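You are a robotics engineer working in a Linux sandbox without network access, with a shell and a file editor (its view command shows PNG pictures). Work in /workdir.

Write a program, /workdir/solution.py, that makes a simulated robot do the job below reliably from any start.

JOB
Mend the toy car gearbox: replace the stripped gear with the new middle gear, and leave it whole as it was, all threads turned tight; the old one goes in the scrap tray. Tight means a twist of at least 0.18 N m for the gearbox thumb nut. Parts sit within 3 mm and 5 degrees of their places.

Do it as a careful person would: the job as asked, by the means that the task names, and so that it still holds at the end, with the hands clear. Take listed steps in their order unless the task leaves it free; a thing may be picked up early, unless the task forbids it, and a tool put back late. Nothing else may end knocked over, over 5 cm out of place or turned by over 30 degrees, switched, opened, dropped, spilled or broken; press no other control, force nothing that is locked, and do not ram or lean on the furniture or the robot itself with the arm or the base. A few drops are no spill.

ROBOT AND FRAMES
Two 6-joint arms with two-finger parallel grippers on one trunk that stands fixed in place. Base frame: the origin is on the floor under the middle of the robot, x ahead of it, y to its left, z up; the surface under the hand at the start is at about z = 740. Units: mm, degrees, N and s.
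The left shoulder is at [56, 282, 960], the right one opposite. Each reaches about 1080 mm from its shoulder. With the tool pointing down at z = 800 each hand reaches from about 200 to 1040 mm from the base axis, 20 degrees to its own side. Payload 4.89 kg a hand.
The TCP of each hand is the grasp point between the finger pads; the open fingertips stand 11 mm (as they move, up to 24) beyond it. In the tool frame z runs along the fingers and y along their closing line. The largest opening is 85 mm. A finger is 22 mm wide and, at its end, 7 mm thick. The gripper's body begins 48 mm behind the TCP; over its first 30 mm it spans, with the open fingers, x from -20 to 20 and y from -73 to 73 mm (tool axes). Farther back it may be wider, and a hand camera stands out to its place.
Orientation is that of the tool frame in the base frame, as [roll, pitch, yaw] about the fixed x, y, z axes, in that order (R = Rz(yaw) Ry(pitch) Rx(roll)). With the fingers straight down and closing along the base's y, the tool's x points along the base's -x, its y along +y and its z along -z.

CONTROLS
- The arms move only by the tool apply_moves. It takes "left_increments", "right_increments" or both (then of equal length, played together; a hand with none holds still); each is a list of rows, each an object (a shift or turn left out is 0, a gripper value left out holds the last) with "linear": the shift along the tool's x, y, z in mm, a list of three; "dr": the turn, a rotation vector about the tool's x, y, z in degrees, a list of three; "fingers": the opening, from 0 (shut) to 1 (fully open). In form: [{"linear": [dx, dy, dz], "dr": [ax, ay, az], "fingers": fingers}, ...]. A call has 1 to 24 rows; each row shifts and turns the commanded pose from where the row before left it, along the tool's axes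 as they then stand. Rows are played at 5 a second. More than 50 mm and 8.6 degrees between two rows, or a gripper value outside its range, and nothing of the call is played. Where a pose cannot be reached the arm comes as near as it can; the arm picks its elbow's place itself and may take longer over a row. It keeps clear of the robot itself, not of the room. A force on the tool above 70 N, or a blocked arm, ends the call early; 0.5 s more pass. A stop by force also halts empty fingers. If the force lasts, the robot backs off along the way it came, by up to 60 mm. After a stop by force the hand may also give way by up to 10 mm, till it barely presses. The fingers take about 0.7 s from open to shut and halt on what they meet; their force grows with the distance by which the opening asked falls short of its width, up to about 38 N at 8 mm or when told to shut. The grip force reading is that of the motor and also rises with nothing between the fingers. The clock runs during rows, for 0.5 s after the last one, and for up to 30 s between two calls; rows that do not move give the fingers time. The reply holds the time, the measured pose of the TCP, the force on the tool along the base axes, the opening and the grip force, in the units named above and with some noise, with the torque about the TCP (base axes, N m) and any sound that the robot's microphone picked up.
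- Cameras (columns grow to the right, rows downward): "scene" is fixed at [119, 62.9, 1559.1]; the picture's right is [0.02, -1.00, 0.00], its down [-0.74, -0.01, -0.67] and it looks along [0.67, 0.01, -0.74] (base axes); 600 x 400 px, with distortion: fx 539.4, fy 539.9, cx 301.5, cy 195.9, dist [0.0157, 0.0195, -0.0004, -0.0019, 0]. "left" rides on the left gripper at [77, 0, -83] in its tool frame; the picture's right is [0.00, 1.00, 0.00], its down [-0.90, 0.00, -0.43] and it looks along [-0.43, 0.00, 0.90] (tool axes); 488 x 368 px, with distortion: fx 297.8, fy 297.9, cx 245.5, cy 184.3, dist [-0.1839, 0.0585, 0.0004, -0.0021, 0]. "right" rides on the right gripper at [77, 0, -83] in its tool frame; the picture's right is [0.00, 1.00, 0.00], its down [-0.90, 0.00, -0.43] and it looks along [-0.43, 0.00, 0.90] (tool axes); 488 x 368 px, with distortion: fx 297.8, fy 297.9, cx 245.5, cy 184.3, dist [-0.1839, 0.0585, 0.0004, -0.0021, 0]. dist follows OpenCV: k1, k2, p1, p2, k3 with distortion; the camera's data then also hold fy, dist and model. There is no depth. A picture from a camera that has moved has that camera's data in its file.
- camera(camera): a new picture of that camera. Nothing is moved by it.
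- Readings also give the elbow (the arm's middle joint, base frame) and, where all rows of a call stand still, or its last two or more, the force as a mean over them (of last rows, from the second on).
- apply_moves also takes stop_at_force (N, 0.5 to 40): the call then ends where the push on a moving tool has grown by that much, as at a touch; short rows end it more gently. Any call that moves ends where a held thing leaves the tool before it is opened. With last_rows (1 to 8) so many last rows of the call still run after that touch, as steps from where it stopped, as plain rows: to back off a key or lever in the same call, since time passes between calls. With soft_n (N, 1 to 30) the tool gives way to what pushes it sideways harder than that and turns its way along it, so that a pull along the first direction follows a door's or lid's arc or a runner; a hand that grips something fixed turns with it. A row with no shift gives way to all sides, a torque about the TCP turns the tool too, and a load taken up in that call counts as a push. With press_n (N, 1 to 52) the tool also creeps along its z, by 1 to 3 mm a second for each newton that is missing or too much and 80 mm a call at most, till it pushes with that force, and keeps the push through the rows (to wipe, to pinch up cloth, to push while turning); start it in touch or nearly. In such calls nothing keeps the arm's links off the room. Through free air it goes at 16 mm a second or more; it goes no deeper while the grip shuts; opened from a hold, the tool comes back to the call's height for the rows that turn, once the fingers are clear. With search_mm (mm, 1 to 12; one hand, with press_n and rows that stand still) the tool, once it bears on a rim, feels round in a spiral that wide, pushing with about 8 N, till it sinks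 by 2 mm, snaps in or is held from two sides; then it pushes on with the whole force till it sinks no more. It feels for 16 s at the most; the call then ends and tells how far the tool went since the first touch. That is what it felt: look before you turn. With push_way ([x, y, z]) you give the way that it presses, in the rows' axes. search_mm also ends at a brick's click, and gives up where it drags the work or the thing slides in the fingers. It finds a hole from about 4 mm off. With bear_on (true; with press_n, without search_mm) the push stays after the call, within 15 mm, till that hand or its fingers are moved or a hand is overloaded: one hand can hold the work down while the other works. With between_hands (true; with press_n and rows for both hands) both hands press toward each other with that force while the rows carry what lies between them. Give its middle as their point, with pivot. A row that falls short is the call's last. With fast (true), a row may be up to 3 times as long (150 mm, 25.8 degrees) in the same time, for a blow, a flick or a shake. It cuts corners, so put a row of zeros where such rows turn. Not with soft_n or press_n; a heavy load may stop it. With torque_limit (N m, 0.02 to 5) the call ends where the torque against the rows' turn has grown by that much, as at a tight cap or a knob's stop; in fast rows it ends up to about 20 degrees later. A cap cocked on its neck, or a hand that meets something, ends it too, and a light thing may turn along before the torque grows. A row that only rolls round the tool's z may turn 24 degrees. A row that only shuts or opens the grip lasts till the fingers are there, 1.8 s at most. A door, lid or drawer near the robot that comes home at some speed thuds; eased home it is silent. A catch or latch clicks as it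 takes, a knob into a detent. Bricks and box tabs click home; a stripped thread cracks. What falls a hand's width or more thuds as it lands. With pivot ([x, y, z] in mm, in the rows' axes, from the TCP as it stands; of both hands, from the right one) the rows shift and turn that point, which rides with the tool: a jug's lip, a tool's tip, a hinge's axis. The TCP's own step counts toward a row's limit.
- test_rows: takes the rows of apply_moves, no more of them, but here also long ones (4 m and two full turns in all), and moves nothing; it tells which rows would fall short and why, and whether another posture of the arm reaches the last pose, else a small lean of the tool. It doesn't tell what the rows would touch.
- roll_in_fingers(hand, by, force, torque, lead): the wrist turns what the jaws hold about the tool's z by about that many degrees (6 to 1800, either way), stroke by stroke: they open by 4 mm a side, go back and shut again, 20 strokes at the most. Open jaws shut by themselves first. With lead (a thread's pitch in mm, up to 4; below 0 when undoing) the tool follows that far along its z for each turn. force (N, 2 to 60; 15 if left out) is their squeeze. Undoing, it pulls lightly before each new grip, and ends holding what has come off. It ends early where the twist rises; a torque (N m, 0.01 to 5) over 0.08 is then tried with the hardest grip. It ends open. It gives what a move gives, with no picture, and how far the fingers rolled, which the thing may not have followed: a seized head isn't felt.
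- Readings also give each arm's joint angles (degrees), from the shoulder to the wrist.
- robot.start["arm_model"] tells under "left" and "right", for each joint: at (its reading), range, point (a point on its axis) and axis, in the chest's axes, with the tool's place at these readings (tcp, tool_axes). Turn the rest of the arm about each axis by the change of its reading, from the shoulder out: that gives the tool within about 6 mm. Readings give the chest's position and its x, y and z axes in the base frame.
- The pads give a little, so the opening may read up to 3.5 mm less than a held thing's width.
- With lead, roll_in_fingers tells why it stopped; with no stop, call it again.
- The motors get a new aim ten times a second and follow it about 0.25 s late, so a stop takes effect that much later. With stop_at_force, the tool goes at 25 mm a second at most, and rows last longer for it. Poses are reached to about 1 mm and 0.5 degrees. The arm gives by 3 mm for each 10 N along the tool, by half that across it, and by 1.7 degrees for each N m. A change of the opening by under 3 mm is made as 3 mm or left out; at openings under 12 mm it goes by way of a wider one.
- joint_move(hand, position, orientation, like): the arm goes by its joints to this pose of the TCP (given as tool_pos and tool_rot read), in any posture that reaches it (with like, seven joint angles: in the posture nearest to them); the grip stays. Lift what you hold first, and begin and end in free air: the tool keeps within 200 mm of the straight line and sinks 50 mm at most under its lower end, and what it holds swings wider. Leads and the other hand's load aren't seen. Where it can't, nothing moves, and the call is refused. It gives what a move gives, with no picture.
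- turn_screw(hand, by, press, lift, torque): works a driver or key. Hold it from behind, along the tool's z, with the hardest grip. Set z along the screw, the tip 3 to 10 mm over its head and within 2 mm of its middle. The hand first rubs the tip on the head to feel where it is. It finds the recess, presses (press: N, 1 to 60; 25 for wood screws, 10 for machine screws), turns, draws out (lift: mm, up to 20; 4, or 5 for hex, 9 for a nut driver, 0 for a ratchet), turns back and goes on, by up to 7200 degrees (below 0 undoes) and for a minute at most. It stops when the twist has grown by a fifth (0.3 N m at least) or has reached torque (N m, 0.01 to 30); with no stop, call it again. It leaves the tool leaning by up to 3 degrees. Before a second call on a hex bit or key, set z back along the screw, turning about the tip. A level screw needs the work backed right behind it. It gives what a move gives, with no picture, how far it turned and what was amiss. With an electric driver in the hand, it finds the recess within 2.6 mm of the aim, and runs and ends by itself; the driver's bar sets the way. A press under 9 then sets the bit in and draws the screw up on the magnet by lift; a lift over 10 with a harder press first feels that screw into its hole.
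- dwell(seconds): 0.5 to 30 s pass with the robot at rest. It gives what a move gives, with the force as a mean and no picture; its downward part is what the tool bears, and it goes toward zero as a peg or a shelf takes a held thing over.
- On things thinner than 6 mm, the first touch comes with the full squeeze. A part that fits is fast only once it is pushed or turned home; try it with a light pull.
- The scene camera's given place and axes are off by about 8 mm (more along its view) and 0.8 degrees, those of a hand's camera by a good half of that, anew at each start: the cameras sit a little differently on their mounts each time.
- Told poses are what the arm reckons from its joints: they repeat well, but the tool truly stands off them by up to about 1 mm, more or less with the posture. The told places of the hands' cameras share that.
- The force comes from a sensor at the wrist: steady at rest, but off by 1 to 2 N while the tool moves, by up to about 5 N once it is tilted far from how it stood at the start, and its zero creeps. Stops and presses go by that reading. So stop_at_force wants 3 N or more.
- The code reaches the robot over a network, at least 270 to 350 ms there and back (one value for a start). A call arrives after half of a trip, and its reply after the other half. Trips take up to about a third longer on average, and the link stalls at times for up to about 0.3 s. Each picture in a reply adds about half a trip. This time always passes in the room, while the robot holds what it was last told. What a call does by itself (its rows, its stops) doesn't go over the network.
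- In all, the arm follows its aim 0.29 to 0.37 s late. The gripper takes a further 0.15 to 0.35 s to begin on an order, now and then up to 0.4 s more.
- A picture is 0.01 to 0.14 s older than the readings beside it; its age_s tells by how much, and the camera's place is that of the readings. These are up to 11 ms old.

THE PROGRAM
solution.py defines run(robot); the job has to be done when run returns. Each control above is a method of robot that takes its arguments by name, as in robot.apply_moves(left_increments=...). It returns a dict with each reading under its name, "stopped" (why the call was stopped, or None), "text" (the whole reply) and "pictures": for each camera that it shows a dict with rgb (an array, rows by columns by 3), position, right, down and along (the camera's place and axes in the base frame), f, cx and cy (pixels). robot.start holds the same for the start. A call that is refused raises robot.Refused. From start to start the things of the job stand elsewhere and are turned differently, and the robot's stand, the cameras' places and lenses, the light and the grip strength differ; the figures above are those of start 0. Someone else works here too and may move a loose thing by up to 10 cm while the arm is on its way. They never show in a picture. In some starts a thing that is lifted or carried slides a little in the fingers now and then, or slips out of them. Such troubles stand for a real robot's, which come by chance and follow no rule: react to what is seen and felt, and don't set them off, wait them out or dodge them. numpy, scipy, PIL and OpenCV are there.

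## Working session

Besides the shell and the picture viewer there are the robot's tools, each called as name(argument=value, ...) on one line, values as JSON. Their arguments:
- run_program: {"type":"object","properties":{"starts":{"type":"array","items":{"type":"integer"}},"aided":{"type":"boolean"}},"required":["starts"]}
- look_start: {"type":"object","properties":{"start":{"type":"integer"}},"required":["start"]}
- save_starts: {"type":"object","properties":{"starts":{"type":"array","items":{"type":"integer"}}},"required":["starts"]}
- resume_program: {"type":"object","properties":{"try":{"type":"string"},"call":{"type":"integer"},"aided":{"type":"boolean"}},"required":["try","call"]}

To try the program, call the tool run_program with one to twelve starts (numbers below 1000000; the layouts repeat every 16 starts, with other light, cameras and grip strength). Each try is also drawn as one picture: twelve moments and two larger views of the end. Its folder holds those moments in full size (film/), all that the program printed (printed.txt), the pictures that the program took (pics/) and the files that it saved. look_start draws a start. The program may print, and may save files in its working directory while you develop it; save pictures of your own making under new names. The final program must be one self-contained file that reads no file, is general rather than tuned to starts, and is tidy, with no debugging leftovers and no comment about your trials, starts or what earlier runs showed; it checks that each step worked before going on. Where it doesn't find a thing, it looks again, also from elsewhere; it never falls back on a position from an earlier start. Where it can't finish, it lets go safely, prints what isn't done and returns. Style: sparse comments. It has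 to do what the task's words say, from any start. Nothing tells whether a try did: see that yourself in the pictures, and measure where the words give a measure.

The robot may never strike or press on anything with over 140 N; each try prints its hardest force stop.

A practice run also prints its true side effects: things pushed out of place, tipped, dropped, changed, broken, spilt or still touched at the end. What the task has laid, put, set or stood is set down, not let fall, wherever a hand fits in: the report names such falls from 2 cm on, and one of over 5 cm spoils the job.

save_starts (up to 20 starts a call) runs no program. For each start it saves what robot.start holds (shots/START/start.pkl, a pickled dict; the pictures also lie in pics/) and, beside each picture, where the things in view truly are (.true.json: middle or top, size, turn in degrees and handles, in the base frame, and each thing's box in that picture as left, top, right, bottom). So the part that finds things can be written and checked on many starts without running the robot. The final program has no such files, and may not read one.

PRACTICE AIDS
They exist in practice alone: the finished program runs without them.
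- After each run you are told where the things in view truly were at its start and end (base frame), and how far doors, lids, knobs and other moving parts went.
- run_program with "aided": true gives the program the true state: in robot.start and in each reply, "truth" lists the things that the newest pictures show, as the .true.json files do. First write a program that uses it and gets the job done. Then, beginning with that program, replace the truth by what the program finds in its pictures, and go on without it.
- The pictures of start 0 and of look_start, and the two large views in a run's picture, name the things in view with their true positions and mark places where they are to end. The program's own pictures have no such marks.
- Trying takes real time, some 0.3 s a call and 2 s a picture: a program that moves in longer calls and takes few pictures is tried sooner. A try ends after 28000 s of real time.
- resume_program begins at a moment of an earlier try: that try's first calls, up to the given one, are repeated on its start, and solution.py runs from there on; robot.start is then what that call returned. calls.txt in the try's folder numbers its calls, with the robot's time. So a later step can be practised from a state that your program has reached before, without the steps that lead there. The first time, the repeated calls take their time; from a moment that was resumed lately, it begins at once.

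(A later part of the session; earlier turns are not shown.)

```bash
cd /workdir; ls; ls dev runs shots; cat dev/xlib.py; cat dev/cam.py; cat dev/mont.py
```

```text
dev
pics
runs
shots
solution.py
start0
dev:
cam.py
e1.py
e10.py
e2.py
e3.py
e4.py
e5.py
e6.py
e7.py
e8.py
e9.py
mont.py
xlib.py

runs:
002_start2
003_start2
004_start2
005_start2
006_start2
007_start2
008_start2
009_start2
010_start2
011_start2
012_start2
013_start2

shots:
0
1
10
11
12
13
14
15
16
17
18
19
2
20
21
22
23
24
25
26
27
28
29
3
30
31
35
37
4
5
51
6
67
7
8
9
import numpy as np, pickle, time
from scipy.spatial.transform import Rotation as Rot
def down(yaw):
    return Rot.from_euler('xyz',[180,0,yaw],degrees=True).as_matrix()
class X:
    def __init__(s,robot):
        s.r=robot; s.last=robot.start; s.n=0; s.shots=[]; s.cmd={}
    def pose(s,h):
        return np.array(s.last[h+'_tool_pos'],float), Rot.from_euler('xyz',s.last[h+'_tool_rot'],degrees=True).as_matrix()
    def show(s,h,tag=''):
        l=s.last
        j=lambda k:' '.join(str(v) for v in l[h+k])
        print(tag,l['time'],'P',j('_tool_pos'),'R',j('_tool_rot'),'F',j('_wrist_force'),'T',j('_ft_torque'),'gap',l[h+'_finger_gap'],l[h+'_grasp_force'],(l['stopped'] or '')[:200])
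        extra=[x for x in l['text'].split('\n') if not x.startswith(('left_','right_','time','chest','left joints','right joints','stopped'))]
        if extra: print('    ',extra)
    def call(s,name,h,tag='',**kw):
        s.cmd[h]=None; s.last=getattr(s.r,name)(**kw); s.show(h,tag or name); return s.last
    def rows(s,h,rows,tag='',**kw):
        kw[h+'_increments']=rows
        return s.call('apply_moves',h,tag,**kw)
    def go(s,h,p,R=None,f=None,step=40,tag='go',**kw):
        for it in range(6):
            p0,R0=s.cmd.get(h) or s.pose(h)
            if R is None: R=R0
            rv=Rot.from_matrix(R0.T@R).as_rotvec(degrees=True)
            d=np.array(p,float)-p0
            n=int(max(1,np.ceil(np.linalg.norm(d)/step),np.ceil(np.linalg.norm(rv)/8)))
            rows=[];Rc=R0
            for i in range(min(n,24)):
                row={'linear':(Rc.T@d/n).tolist(),'dr':(rv/n).tolist()}
                if f is not None: row['fingers']=f
                rows.append(row); Rc=Rc@Rot.from_rotvec(rv/n,degrees=True).as_matrix()
            s.rows(h,rows,tag,**kw)
            fr=min(n,24)/n
            if s.last['stopped'] and d@d>0: fr=float((s.pose(h)[0]-p0)@d/(d@d))
            s.cmd[h]=(p0+d*fr,R0@Rot.from_rotvec(rv*fr,degrees=True).as_matrix())
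            if n<=24 or s.last['stopped']: break
        return s.last
    def grip(s,h,f,tag='grip'):
        c=s.cmd.get(h); s.rows(h,[{'fingers':f}],tag); s.cmd[h]=c
    def snap(s,c,tag=''):
        r=s.r.camera(camera=c)
        s.shots.append((tag,c,dict(r),dict(s.last)))
        pickle.dump(s.shots,open('shots.pkl','wb'))
        return r
    def thing(s,name,r=None):
        r=r or s.r.start
        t=r['truth']
        if isinstance(t,dict): t=t.get('things',t)
        return [x for x in t if x['name']==name]
    def truth(s,r,*names):
        print('   TRUE',[(t['name'][-9:],*[int(v) for v in t['centre']],t['yaw'],t.get('tilt')) for t in r['truth'] if any(n in t['name'] for n in names or ('base',' gear','nut','cover'))])
import numpy as np, cv2, pickle
from scipy.spatial.transform import Rotation as Rot
def campose(p):
    R=np.array([p['right'],p['down'],p['along']],float).T
    u,_,v=np.linalg.svd(R); return np.array(p['position'],float),u@v
def K(p): return np.array([[p['f'],0,p['cx']],[0,p['fy'],p['cy']],[0,0,1.]])
def proj(p,P,d=np.zeros(6)):
    c,R=campose(p); c=c+R@d[:3]; R=R@Rot.from_rotvec(d[3:],degrees=True).as_matrix()
    q=(np.asarray(P,float).reshape(-1,3)-c)@R
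    return cv2.projectPoints(q,np.zeros(3),np.zeros(3),K(p),np.array(p['dist'],float))[0].reshape(-1,2)
def rect(p,c,yaw,z,w,h,res,d=np.zeros(6)):
    xs=np.arange(-w/2,w/2,res); ys=np.arange(h/2,-h/2,-res); X,Y=np.meshgrid(xs,ys); a=np.radians(yaw)
    P=np.stack([c[0]+X*np.cos(a)-Y*np.sin(a),c[1]+X*np.sin(a)+Y*np.cos(a),X*0+z],-1)
    uv=proj(p,P,d).reshape(*X.shape,2).astype(np.float32)
    return cv2.remap(p['rgb'],uv[...,0],uv[...,1],cv2.INTER_CUBIC)
import sys,cv2,numpy as np
out,cols,sc=sys.argv[1],int(sys.argv[2]),float(sys.argv[3])
ims=[cv2.imread(f) for f in sys.argv[4:]]
H=max(i.shape[0] for i in ims);W=max(i.shape[1] for i in ims)
res=[]
for i,f in zip(ims,sys.argv[4:]):
    i=cv2.copyMakeBorder(i,0,H-i.shape[0],0,W-i.shape[1],0)
    i=cv2.resize(i,None,fx=sc,fy=sc,interpolation=cv2.INTER_CUBIC if sc>1 else cv2.INTER_AREA)
    cv2.putText(i,f.split('/')[-1][:-4],(3,14),0,0.5,(0,255,0),1); res.append(i)
while len(res)%cols: res.append(res[0]*0)
cv2.imwrite(out,np.vstack([np.hstack(res[i:i+cols]) for i in range(0,len(res),cols)]))
```

```bash
cd /workdir; cat dev/e10.py; ls runs/013_start2; cat runs/013_start2/printed.txt | head -120; grep -il crack runs/*/*.txt
```

```text
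def run(robot):
    x=X(robot); h='left'
    def roll(a,n): return [{'dr':[0,0,a/n]}]*n
    x.rows(h,roll(170,8)+[{}]*3,'turn')
    x.rows(h,[{'linear':[0,0,2]}]*5+[{}]*3,'press')
    print(x.last['text'])
    for i in range(14):
        x.rows(h,roll(10,1)+[{}]*4,'t')
        if i%2==1: x.truth(x.snap(h),'nut','base')
calls.txt
film
film.png
pics
printed.txt
shots.pkl
solution.py
turn 783.2 P 665.9 75.4 813.2 R -180.0 0.1 141.6 F -0.3 0.6 2.8 T -0.03 -0.03 -0.02 gap 25.7 32.6 
press 785.9 P 666.2 75.2 812.8 R -180.0 0.3 141.6 F -6.1 3.1 23.9 T 0.01 0.05 -0.03 gap 25.7 32.8 
time: 785.9
left_tool_pos: [666.2, 75.2, 812.8]
left_tool_rot: [-180.0, 0.3, 141.6]
left_wrist_force: [-6.1, 3.1, 23.9]
left_mean force: [-6.05, 3.19, 23.74]
left_ft_torque: [0.01, 0.05, -0.03]
left_finger_gap: 25.7
left_grasp_force: 32.8
left_joint angles: [18.5, 39.4, 0.0, 87.4, 127.0, 89.9, -19.9]
left_elbow: [312.8, 328.1, 1289.0]
right_tool_pos: [669.4, -263.0, 1082.5]
right_tool_rot: [-180.0, 0.2, 179.9]
right_wrist_force: [-0.7, 0.3, -0.9]
right_mean force: [-0.5, 0.2, -0.79]
right_ft_torque: [-0.02, -0.11, -0.03]
right_finger_gap: 85.0
right_grasp_force: 0.0
right_joint angles: [2.1, 17.1, 0.0, 79.1, 96.4, 90.0, 2.2]
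right_elbow: [185.0, -408.0, 1366.0]
left joints allow a turn about the tool's z of: [150.0, -190.0]
chest position: [-0.9, -0.0, 960.1]
chest axes: [[1.0, 0.0, 0.0007], [0.0, 1.0, 0.0], [-0.0007, 0.0, 1.0]]
t 788.0 P 666.7 74.9 810.6 R 180.0 0.2 131.6 F -2.1 1.1 18.8 T -0.04 0.09 0.02 gap 25.4 32.9 
t 790.0 P 666.7 74.8 810.4 R 179.9 0.4 121.8 F -1.9 0.9 19.6 T 0.01 0.11 0.01 gap 25.4 31.9 
   TRUE [('rbox base', 672, 35, 766, -174.0, 0), ('thumb nut', 667, 75, 793, -170.0, 0), ('thumb nut', 701, 190, 748, -180.0, 0)]
t 792.7 P 666.9 74.7 810.1 R -180.0 0.2 112.0 F -2.4 0.8 18.8 T -0.02 0.02 0.06 gap 25.0 33.0 
t 794.7 P 667.0 74.2 810.0 R -179.9 0.1 102.2 F -1.6 0.6 16.8 T -0.05 0.08 0.17 gap 25.0 32.8 
   TRUE [('rbox base', 672, 35, 766, -174.0, 0), ('thumb nut', 667, 75, 793, 173.0, 0), ('thumb nut', 701, 190, 748, -180.0, 0)]
t 797.2 P 666.9 74.3 809.8 R 179.8 0.3 92.2 F -2.0 0.6 17.2 T -0.02 0.03 0.27 gap 25.0 33.4 
t 799.2 P 667.0 74.2 809.6 R -180.0 0.1 82.4 F -2.8 -1.7 17.6 T 0.07 0.1 0.34 gap 25.0 32.6 
   TRUE [('rbox base', 672, 35, 766, -175.0, 0), ('thumb nut', 667, 75, 793, 157.0, 0), ('thumb nut', 701, 190, 748, -180.0, 0)]
t 801.9 P 667.3 74.5 809.2 R 179.8 0.2 72.5 F -1.9 0.7 15.3 T -0.06 -0.05 0.36 gap 25.4 33.0 
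t 803.9 P 666.9 74.4 808.4 R 179.9 0.1 61.8 F -1.1 0.2 14.4 T 0.05 0.1 0.14 gap 25.7 33.0 
   TRUE [('rbox base', 672, 35, 766, -175.0, 0), ('thumb nut', 668, 75, 793, 144.0, 0), ('thumb nut', 701, 190, 748, -180.0, 0)]
t 806.6 P 666.9 74.5 808.4 R 179.8 0.1 52.1 F -0.4 0.0 13.2 T 0.06 0.14 0.2 gap 25.7 32.5 
t 808.8 P 666.8 74.6 808.4 R 179.8 0.0 42.2 F -0.5 -0.3 13.2 T 0.1 0.15 0.22 gap 25.7 32.6 
   TRUE [('rbox base', 672, 35, 766, -175.0, 0), ('thumb nut', 668, 75, 793, 124.0, 0), ('thumb nut', 701, 190, 748, -180.0, 0)]
t 811.4 P 666.8 74.7 808.4 R 179.8 0.0 32.3 F -0.9 0.3 13.0 T 0.01 0.1 0.22 gap 25.7 32.6 
t 813.5 P 666.5 74.7 808.3 R 179.8 0.0 22.4 F -1.3 -0.1 13.8 T 0.06 0.16 0.23 gap 25.7 32.7 
   TRUE [('rbox base', 671, 35, 766, -178.0, 0), ('thumb nut', 668, 75, 793, 109.0, 0), ('thumb nut', 701, 190, 748, -180.0, 0)]
t 816.1 P 665.9 74.8 808.3 R 179.9 0.0 12.1 F -4.0 -0.4 14.3 T 0.08 0.08 0.25 gap 25.7 32.8 
t 818.2 P 667.4 75.1 808.1 R 179.6 -0.2 2.0 F -0.5 0.6 13.4 T -0.27 -0.1 0.18 gap 25.4 33.2 
   TRUE [('rbox base', 671, 35, 766, 180.0, 0), ('thumb nut', 670, 75, 793, 106.0, 0), ('thumb nut', 701, 190, 748, -180.0, 0)]
```

```bash
cd /workdir; python3 -c "
import pickle
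s=pickle.load(open('runs/013_start2/shots.pkl','rb'))
for t in s[2:5]:
    print(t[3].keys()); print(t[3]['text'])
    print([ (x) for x in t[2]['truth'] if 'nut' in x['name']])
"; tail -20 runs/013_start2/calls.txt | cut -c1-250; cat shots/2/pics/*scene*.true.json | head -80
```

```text
dict_keys(['stopped', 'text', 'time', 'left_tool_pos', 'left_tool_rot', 'left_wrist_force', 'left_mean force', 'left_ft_torque', 'left_finger_gap', 'left_grasp_force', 'left_joint angles', 'left_elbow', 'right_tool_pos', 'right_tool_rot', 'right_wrist_force', 'right_mean force', 'right_ft_torque', 'right_finger_gap', 'right_grasp_force', 'right_joint angles', 'right_elbow', "left joints allow a turn about the tool's z of", 'chest position', 'chest axes', 'truth', 'pictures'])
time: 799.2
left_tool_pos: [667.0, 74.2, 809.6]
left_tool_rot: [-180.0, 0.1, 82.4]
left_wrist_force: [-2.8, -1.7, 17.6]
left_mean force: [-2.46, -0.68, 17.39]
left_ft_torque: [0.07, 0.1, 0.34]
left_finger_gap: 25.0
left_grasp_force: 32.6
left_joint angles: [18.5, 39.8, 0.0, 87.1, 126.9, 89.8, -79.1]
left_elbow: [315.9, 327.0, 1287.0]
right_tool_pos: [669.6, -263.1, 1082.3]
right_tool_rot: [-180.0, 0.2, 179.9]
right_wrist_force: [-0.6, 0.5, -0.8]
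right_mean force: [-0.59, 0.25, -0.85]
right_ft_torque: [-0.05, -0.1, -0.03]
right_finger_gap: 85.0
right_grasp_force: 0.0
right_joint angles: [2.1, 17.1, 0.0, 79.1, 96.4, 90.0, 2.2]
right_elbow: [185.0, -408.0, 1366.0]
left joints allow a turn about the tool's z of: [90.0, -250.0]
chest position: [-0.7, -0.1, 960.1]
chest axes: [[1.0, 0.0, 0.0004], [0.0, 1.0, 0.0001], [-0.0004, -0.0001, 1.0]]
[{'name': 'gearbox thumb nut', 'centre': [667.0, 75.0, 793.0], 'size': [26.0, 25.0, 17.0], 'yaw': 157.0, 'tilt': 0, 'foot_top_z': [785.0, 802.0]}, {'name': 'gearbox thumb nut', 'centre': [701.0, 190.0, 748.0], 'size': [26.0, 25.0, 17.0], 'yaw': -180.0, 'tilt': 0, 'foot_top_z': [740.0, 757.0]}]
dict_keys(['stopped', 'text', 'time', 'left_tool_pos', 'left_tool_rot', 'left_wrist_force', 'left_mean force', 'left_ft_torque', 'left_finger_gap', 'left_grasp_force', 'left_joint angles', 'left_elbow', 'right_tool_pos', 'right_tool_rot', 'right_wrist_force', 'right_mean force', 'right_ft_torque', 'right_finger_gap', 'right_grasp_force', 'right_joint angles', 'right_elbow', "left joints allow a turn about the tool's z of", 'chest position', 'chest axes', 'truth', 'pictures'])
time: 803.9
left_tool_pos: [666.9, 74.4, 808.4]
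left_tool_rot: [179.9, 0.1, 61.8]
left_wrist_force: [-1.1, 0.2, 14.4]
left_mean force: [-1.21, 0.24, 14.22]
left_ft_torque: [0.05, 0.1, 0.14]
left_finger_gap: 25.7
left_grasp_force: 33.0
left_joint angles: [18.5, 39.9, 0.0, 87.1, 127.0, 89.9, -99.6]
left_elbow: [315.9, 327.0, 1286.0]
right_tool_pos: [669.8, -263.1, 1082.2]
right_tool_rot: [-180.0, 0.2, 179.9]
right_wrist_force: [-0.5, 0.6, -0.7]
right_mean force: [-0.54, 0.26, -0.74]
right_ft_torque: [-0.06, -0.09, -0.04]
right_finger_gap: 85.0
right_grasp_force: 0.1
right_joint angles: [2.1, 17.1, 0.0, 79.1, 96.4, 90.0, 2.2]
right_elbow: [185.0, -408.0, 1366.0]
left joints allow a turn about the tool's z of: [70.0, -270.0]
chest position: [-0.6, -0.0, 960.1]
chest axes: [[1.0, 0.0, 0.0003], [0.0, 1.0, 0.0], [-0.0003, 0.0, 1.0]]
[{'name': 'gearbox thumb nut', 'centre': [668.0, 75.0, 793.0], 'size': [26.0, 25.0, 17.0], 'yaw': 144.0, 'tilt': 0, 'foot_top_z': [785.0, 802.0]}, {'name': 'gearbox thumb nut', 'centre': [701.0, 190.0, 748.0], 'size': [26.0, 25.0, 17.0], 'yaw': -180.0, 'tilt': 0, 'foot_top_z': [740.0, 757.0]}]
dict_keys(['stopped', 'text', 'time', 'left_tool_pos', 'left_tool_rot', 'left_wrist_force', 'left_mean force', 'left_ft_torque', 'left_finger_gap', 'left_grasp_force', 'left_joint angles', 'left_elbow', 'right_tool_pos', 'right_tool_rot', 'right_wrist_force', 'right_mean force', 'right_ft_torque', 'right_finger_gap', 'right_grasp_force', 'right_joint angles', 'right_elbow', "left joints allow a turn about the tool's z of", 'chest position', 'chest axes', 'truth', 'pictures'])
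time: 808.8
left_tool_pos: [666.8, 74.6, 808.4]
left_tool_rot: [179.8, 0.0, 42.2]
left_wrist_force: [-0.5, -0.3, 13.2]
left_mean force: [-0.36, -0.01, 13.35]
left_ft_torque: [0.1, 0.15, 0.22]
left_finger_gap: 25.7
left_grasp_force: 32.6
left_joint angles: [18.5, 39.8, 0.0, 87.3, 127.2, 89.9, -119.2]
left_elbow: [315.9, 327.0, 1286.0]
right_tool_pos: [669.8, -263.1, 1082.2]
right_tool_rot: [-180.0, 0.2, 179.9]
right_wrist_force: [-0.5, 0.2, -0.9]
right_mean force: [-0.54, 0.28, -0.78]
right_ft_torque: [-0.01, -0.09, -0.03]
right_finger_gap: 85.0
right_grasp_force: 0.1
right_joint angles: [2.1, 17.1, 0.0, 79.1, 96.4, 90.0, 2.2]
right_elbow: [185.0, -408.0, 1366.0]
left joints allow a turn about the tool's z of: [50.0, -290.0]
chest position: [-0.6, -0.0, 960.1]
chest axes: [[1.0, 0.0, 0.0003], [0.0, 1.0, 0.0], [-0.0003, 0.0, 1.0]]
[{'name': 'gearbox thumb nut', 'centre': [668.0, 75.0, 793.0], 'size': [26.0, 25.0, 17.0], 'yaw': 124.0, 'tilt': 0, 'foot_top_z': [785.0, 802.0]}, {'name': 'gearbox thumb nut', 'centre': [701.0, 190.0, 748.0], 'size': [26.0, 25.0, 17.0], 'yaw': -180.0, 'tilt': 0, 'foot_top_z': [740.0, 757.0]}]
211 790.0 s apply_moves
212 790.5 s camera
213 792.7 s apply_moves
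214 794.7 s apply_moves
215 795.1 s camera
216 797.2 s apply_moves
217 799.2 s apply_moves
218 799.6 s camera
219 801.9 s apply_moves
220 803.9 s apply_moves
221 804.3 s camera
222 806.6 s apply_moves
223 808.8 s apply_moves
224 809.2 s camera
225 811.4 s apply_moves
226 813.5 s apply_moves
227 813.8 s camera
228 816.1 s apply_moves
229 818.2 s apply_moves
230 818.6 s camera
{"time_s": 0.0, "things": [{"name": "gearbox base", "centre": [671.0, 39.0, 766.0], "size": [178.0, 104.0, 53.0], "yaw": -177.0, "tilt": 0, "foot_top_z": [740.0, 793.0], "box": [278, 290, 403, 373]}, {"name": "middle gear", "centre": [748.0, -174.0, 750.0], "size": [60.0, 60.0, 20.0], "yaw": 84.0, "tilt": 0, "foot_top_z": [740.0, 760.0], "box": [231, 240, 264, 267]}, {"name": "drive gear", "centre": [621.0, 36.0, 782.0], "size": [60.0, 60.0, 28.0], "yaw": -177.0, "tilt": 0, "foot_top_z": [768.0, 796.0], "box": [361, 283, 376, 300]}, {"name": "gearbox cover", "centre": [671.0, 39.0, 793.0], "size": [178.0, 104.0, 93.0], "yaw": -177.0, "tilt": 0, "foot_top_z": [746.0, 839.0], "box": [277, 265, 406, 370]}, {"name": "gearbox thumb nut", "centre": [668.0, 79.0, 793.0], "size": [26.0, 25.0, 17.0], "yaw": -177.0, "tilt": 0, "foot_top_z": [785.0, 802.0], "box": [348, 311, 366, 329]}, {"name": "gearbox thumb nut", "centre": [673.0, -1.0, 793.0], "size": [26.0, 25.0, 17.0], "yaw": -177.0, "tilt": 0, "foot_top_z": [785.0, 802.0], "box": [321, 277, 337, 293]}, {"name": "scrap tray inside", "top": [424.0, -99.0, 744.0], "size": [96.0, 120.0], "yaw": -135.0}, {"name": "gearbox leaflet", "centre": [876.0, -321.0, 873.0], "size": [420.0, 193.0, 265.0], "yaw": -145.0, "tilt": 0, "foot_top_z": [740.0, 1005.0], "box": [-4, 53, 256, 327]}, {"name": "circuit breaker", "centre": [916.0, 110.0, 777.0], "size": [17.0, 81.0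, 74.0], "yaw": -135.0, "tilt": 0, "foot_top_z": [740.0, 814.0], "box": [185, 393, 223, 401]}, {"name": "circuit breaker", "centre": [946.0, 150.0, 777.0], "size": [17.0, 81.0, 74.0], "yaw": -135.0, "tilt": 0, "foot_top_z": [740.0, 814.0]}, {"name": "scrap tray", "centre": [424.0, -99.0, 751.0], "size": [105.0, 130.0, 22.0], "yaw": -135.0, "tilt": 0, "foot_top_z": [740.0, 762.0], "box": [378, 195, 450, 248]}]}
```

View /workdir/start0/pics/000_scene.png

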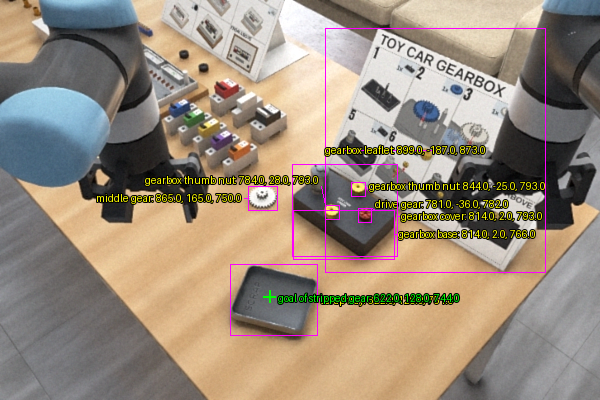

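```bash
cd /workdir; python3 -c "
import json,glob,pickle,numpy as np
for n in [0,16,1,17,2,18,3,19,35,51,67,4,20,5,21,37,6,22,7,23,8,24,9,25,10,26,11,27,12,28,13,29,14,30,15,31]:
    T={}
    for f in glob.glob(f'shots/{n}/pics/*.true.json'):
        for t in json.load(open(f))['things']: T[t['name']]=t
    s=pickle.load(open(f'shots/{n}/start.pkl','rb'))
    g=lambda k:(*[int(v) for v in T[k]['centre'][:2]],int(T[k]['yaw'])) if k in T else None
    sc=s['pictures']['scene']
    print(n,'box',g('gearbox base'),'gear',g('middle gear'),'tray',g('scrap tray'),'leaf',g('gearbox leaflet'),'cam',np.round(sc['position']).astype(int),round(sc['f']),sc['rgb'].shape[:2],s['pictures']['left']['rgb'].shape[:2],round(s['pictures']['left']['f']),T['gearbox base']['foot_top_z'],T['gearbox base']['size'])
"; ls shots/16/pics; python3 dev/mont.py /tmp/m1.png 4 0.7 $(for n in $(seq 16 31); do echo shots/$n/pics/000_scene.png; done)
```

```text
0 box (814, 2, -131) gear (865, 165, -5) tray (622, 128, -15) leaf (899, -187, -130) cam [ 119   63 1559] 539 (400, 600) (368, 488) 298 [740.0, 793.0] [178.0, 104.0, 53.0]
16 box (814, 2, -131) gear (865, 165, -5) tray (622, 128, -15) leaf (899, -187, -130) cam [ 866 1079 1517] 539 (400, 600) (368, 488) 298 [740.0, 793.0] [178.0, 104.0, 53.0]
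1 box (631, -186, -113) gear (707, 95, 117) tray (389, -134, -135) leaf (861, -337, -123) cam [ 751  574 1477] 525 (400, 600) (368, 488) 298 [740.0, 793.0] [178.0, 104.0, 53.0]
17 box (631, -186, -113) gear (707, 95, 117) tray (389, -134, -135) leaf None cam [ 713  510 1513] 511 (400, 600) (368, 488) 298 [740.0, 793.0] [178.0, 104.0, 53.0]
2 box (671, 39, -177) gear (748, -174, 84) tray (424, -99, -135) leaf (876, -321, -145) cam [ 970  495 1478] 539 (400, 600) (368, 488) 298 [740.0, 793.0] [178.0, 104.0, 53.0]
18 box (671, 39, -177) gear (748, -174, 84) tray (424, -99, -135) leaf (876, -320, -145) cam [1128  445 1364] 539 (400, 600) (368, 488) 298 [740.0, 793.0] [178.0, 104.0, 53.0]
3 box (736, 18, 44) gear (807, -141, -28) tray (930, 120, 90) leaf (461, -48, 97) cam [1347 -518 1425] 500 (400, 600) (368, 488) 298 [740.0, 793.0] [178.0, 104.0, 53.0]
19 box (736, 18, 44) gear (807, -141, -28) tray None leaf (461, -48, 97) cam [ 997  577 1525] 500 (400, 600) (368, 488) 298 [740.0, 793.0] [178.0, 104.0, 53.0]
35 box (736, 18, 44) gear (807, -141, -28) tray None leaf (461, -48, 97) cam [1425 -436 1412] 539 (400, 600) (368, 488) 298 [740.0, 793.0] [178.0, 104.0, 53.0]
51 box (736, 18, 44) gear (807, -141, -28) tray (930, 120, 90) leaf (461, -48, 97) cam [1040  436 1596] 456 (400, 600) (368, 488) 298 [740.0, 793.0] [178.0, 104.0, 53.0]
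67 box (736, 18, 44) gear (807, -141, -28) tray None leaf (461, -48, 97) cam [1105 -737 1370] 539 (400, 600) (368, 488) 298 [740.0, 793.0] [178.0, 104.0, 53.0]
4 box (623, -90, 170) gear (783, 35, 103) tray (389, -64, -135) leaf (819, -237, -134) cam [ 843  468 1537] 479 (400, 600) (368, 488) 298 [740.0, 793.0] [178.0, 104.0, 53.0]
20 box (623, -90, 170) gear (783, 36, 103) tray (389, -63, -135) leaf (819, -236, -134) cam [ 905  578 1399] 539 (400, 600) (368, 488) 298 [740.0, 793.0] [178.0, 104.0, 53.0]
5 box (829, -23, -85) gear (870, 186, 147) tray (620, -170, -90) leaf None cam [ 504 -676 1347] 487 (400, 600) (368, 488) 298 [740.0, 793.0] [178.0, 104.0, 53.0]
21 box (829, -23, -85) gear (870, 186, 147) tray (620, -170, -90) leaf None cam [ 356 -966 1594] 539 (400, 600) (368, 488) 298 [740.0, 793.0] [178.0, 104.0, 53.0]
37 box (829, -23, -85) gear (870, 186, 147) tray (620, -170, -90) leaf None cam [ 350 -778 1840] 539 (400, 600) (368, 488) 298 [740.0, 793.0] [178.0, 104.0, 53.0]
6 box (696, -126, -104) gear (690, 135, 168) tray (495, -28, -135) leaf (930, -219, -139) cam [ -98 -160 1466] 539 (400, 600) (368, 488) 298 [740.0, 793.0] [178.0, 104.0, 53.0]
22 box (696, -126, -104) gear (690, 135, 168) tray (495, -28, -135) leaf (930, -219, -139) cam [1066  734 1774] 539 (400, 600) (368, 488) 298 [740.0, 793.0] [178.0, 104.0, 53.0]
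7 box (678, -59, -163) gear (599, 88, 171) tray (460, 7, -135) leaf (881, -176, -138) cam [ 874  472 1594] 539 (400, 600) (368, 488) 298 [740.0, 793.0] [178.0, 104.0, 53.0]
23 box (678, -59, -163) gear (599, 88, 171) tray (460, 7, -135) leaf None cam [ 845  515 1576] 539 (400, 600) (368, 488) 298 [740.0, 793.0] [178.0, 104.0, 53.0]
8 box (555, -163, -103) gear (685, 18, 151) tray (389, -64, -135) leaf (866, -203, -129) cam [ 557  688 1406] 539 (400, 600) (368, 488) 298 [740.0, 793.0] [178.0, 104.0, 53.0]
24 box (555, -163, -103) gear (685, 18, 151) tray (389, -64, -135) leaf (866, -203, -129) cam [ 783  559 1540] 539 (400, 600) (368, 488) 298 [740.0, 793.0] [178.0, 104.0, 53.0]
9 box (657, 51, 149) gear (771, 178, -65) tray (424, -28, -135) leaf None cam [-100 -122 1367] 478 (400, 600) (368, 488) 298 [740.0, 793.0] [178.0, 104.0, 53.0]
25 box (657, 51, 149) gear (771, 178, -65) tray (424, -28, -135) leaf None cam [ 815  759 1341] 526 (400, 600) (368, 488) 298 [740.0, 793.0] [178.0, 104.0, 53.0]
10 box (731, -7, 150) gear (811, 130, 176) tray (495, -28, -135) leaf (957, -199, -153) cam [1254  500 1342] 539 (400, 600) (368, 488) 298 [740.0, 793.0] [178.0, 104.0, 53.0]
26 box (731, -7, 150) gear (811, 130, 176) tray (495, -28, -135) leaf (957, -199, -153) cam [ 110   77 1562] 481 (400, 600) (368, 488) 298 [740.0, 793.0] [178.0, 104.0, 53.0]
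11 box (650, -221, -140) gear (732, -73, 56) tray (583, -39, -65) leaf (858, -341, -140) cam [  56 -169 1599] 535 (400, 600) (368, 488) 298 [740.0, 793.0] [178.0, 104.0, 53.0]
27 box (650, -221, -140) gear (732, -73, 56) tray (583, -39, -65) leaf (858, -341, -140) cam [ 956  433 1418] 539 (400, 600) (368, 488) 298 [740.0, 793.0] [178.0, 104.0, 53.0]
12 box (650, -52, -151) gear (877, 39, -146) tray (460, -134, -135) leaf None cam [ 136 -179 1604] 425 (400, 600) (368, 488) 298 [740.0, 793.0] [178.0, 104.0, 53.0]
28 box (650, -52, -151) gear (877, 39, -146) tray None leaf (912, -266, -118) cam [ 589  969 1572] 539 (400, 600) (368, 488) 298 [740.0, 793.0] [178.0, 104.0, 53.0]
13 box (606, -71, -155) gear (710, -178, 125) tray None leaf None cam [ 876  537 1409] 539 (400, 600) (368, 488) 298 [740.0, 793.0] [178.0, 104.0, 53.0]
29 box (606, -71, -155) gear (710, -178, 125) tray (389, -134, -135) leaf (841, -326, -146) cam [-150  -43 1922] 539 (400, 600) (368, 488) 298 [740.0, 793.0] [178.0, 104.0, 53.0]
14 box (659, 46, -114) gear (656, -156, 59) tray (424, -28, -135) leaf (853, -258, -131) cam [ 723  661 1412] 539 (400, 600) (368, 488) 298 [740.0, 793.0] [178.0, 104.0, 53.0]
30 box (659, 46, -114) gear (656, -156, 59) tray (424, -28, -135) leaf (853, -258, -131) cam [ 838 1014 1501] 539 (400, 600) (368, 488) 298 [740.0, 793.0] [178.0, 104.0, 53.0]
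15 box (567, -25, -174) gear (517, -207, -9) tray (354, -170, -135) leaf (794, -368, -117) cam [ 138 -631 1490] 539 (400, 600) (368, 488) 298 [740.0, 793.0] [178.0, 104.0, 53.0]
31 box (567, -25, -174) gear (517, -207, -9) tray (354, -170, -135) leaf (794, -368, -117) cam [ 608  457 1538] 539 (400, 600) (368, 488) 298 [740.0, 793.0] [178.0, 104.0, 53.0]
000_left.json
000_left.png
000_left.true.json
000_right.json
000_right.png
000_right.true.json
000_scene.json
000_scene.png
000_scene.true.json
```

View /tmp/m1.png

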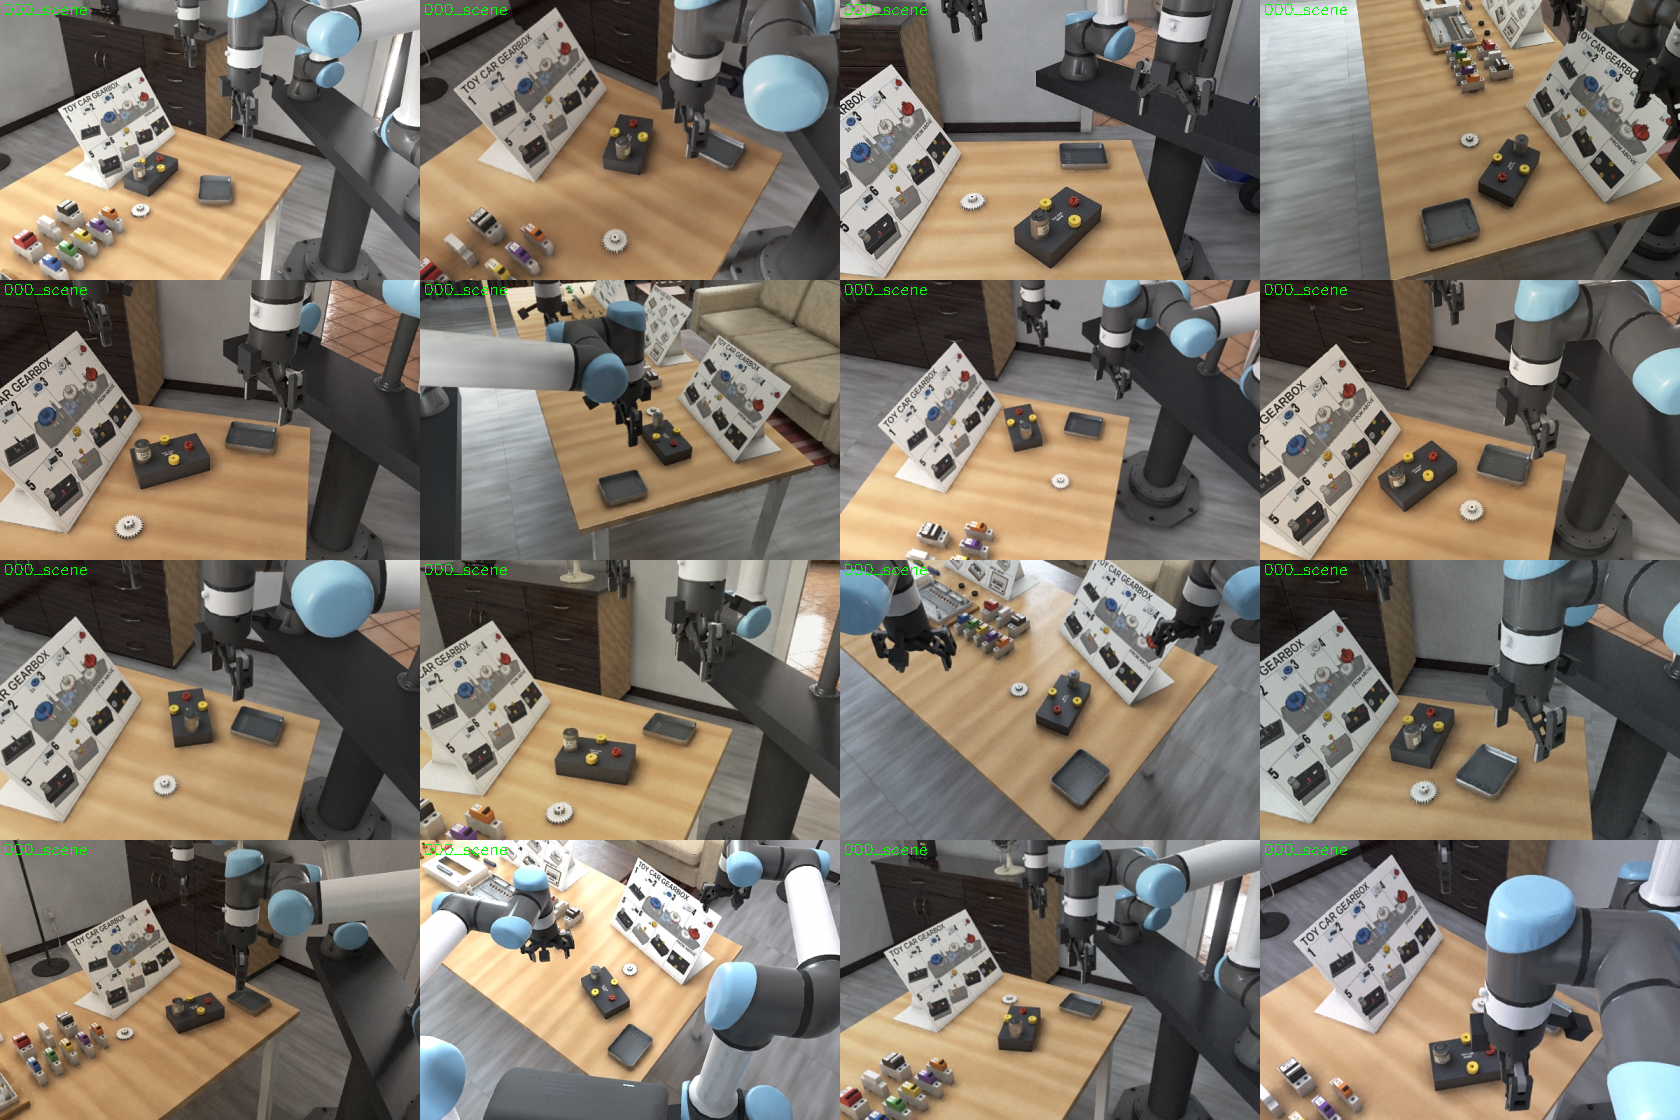

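```bash
cd /workdir; python3 dev/mont.py /tmp/m1.png 4 0.85 $(for n in 0 3 5 8 11 17 25 29; do echo shots/$n/pics/000_left.png shots/$n/pics/000_right.png; done); ls runs/00[3-7]*/pics runs/009*/pics runs/010*/pics | head -150
```

```text
runs/003_start2/pics:
000_left.json
000_left.png
000_right.json
000_right.png
000_scene.json
000_scene.png
002_left.json
002_left.png
004_left.json
004_left.png
007_left.json
007_left.png
010_left.json
010_left.png
012_left.json
012_left.png
016_left.json
016_left.png
018_left.json
018_left.png
021_left.json
021_left.png
024_left.json
024_left.png
027_left.json
027_left.png
029_left.json
029_left.png
032_left.json
032_left.png

runs/004_start2/pics:
000_left.json
000_left.png
000_right.json
000_right.png
000_scene.json
000_scene.png
005_left.json
005_left.png
007_left.json
007_left.png
010_left.json
010_left.png
013_left.json
013_left.png
016_left.json
016_left.png
019_left.json
019_left.png
022_left.json
022_left.png
025_left.json
025_left.png
027_left.json
027_left.png

runs/005_start2/pics:
031_left.json
031_left.png
050_left.json
050_left.png
052_left.json
052_left.png
064_left.json
064_left.png
071_left.json
071_left.png

runs/006_start2/pics:
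074_left.json
074_left.png
076_left.json
076_left.png
078_left.json
078_left.png
083_left.json
083_left.png
085_left.json
085_left.png
087_left.json
087_left.png
088_scene.json
088_scene.png
093_left.json
093_left.png
096_left.json
096_left.png
098_left.json
098_left.png
100_left.json
100_left.png
102_left.json
102_left.png
103_scene.json
103_scene.png

runs/007_start2/pics:
105_scene.json
105_scene.png
109_left.json
109_left.png
111_left.json
111_left.png
113_left.json
113_left.png
115_left.json
115_left.png
121_left.json
121_left.png
123_left.json
123_left.png
128_left.json
128_left.png
130_left.json
130_left.png
132_left.json
132_left.png
134_left.json
134_left.png
140_left.json
140_left.png
142_left.json
142_left.png
144_left.json
144_left.png
151_left.json
151_left.png
153_left.json
153_left.png
155_left.json
155_left.png
157_left.json
157_left.png
160_left.json
160_left.png

runs/009_start2/pics:
165_left.json
165_left.png
169_left.json
169_left.png
173_left.json
173_left.png
177_left.json
177_left.png
181_left.json
181_left.png
186_left.json
```

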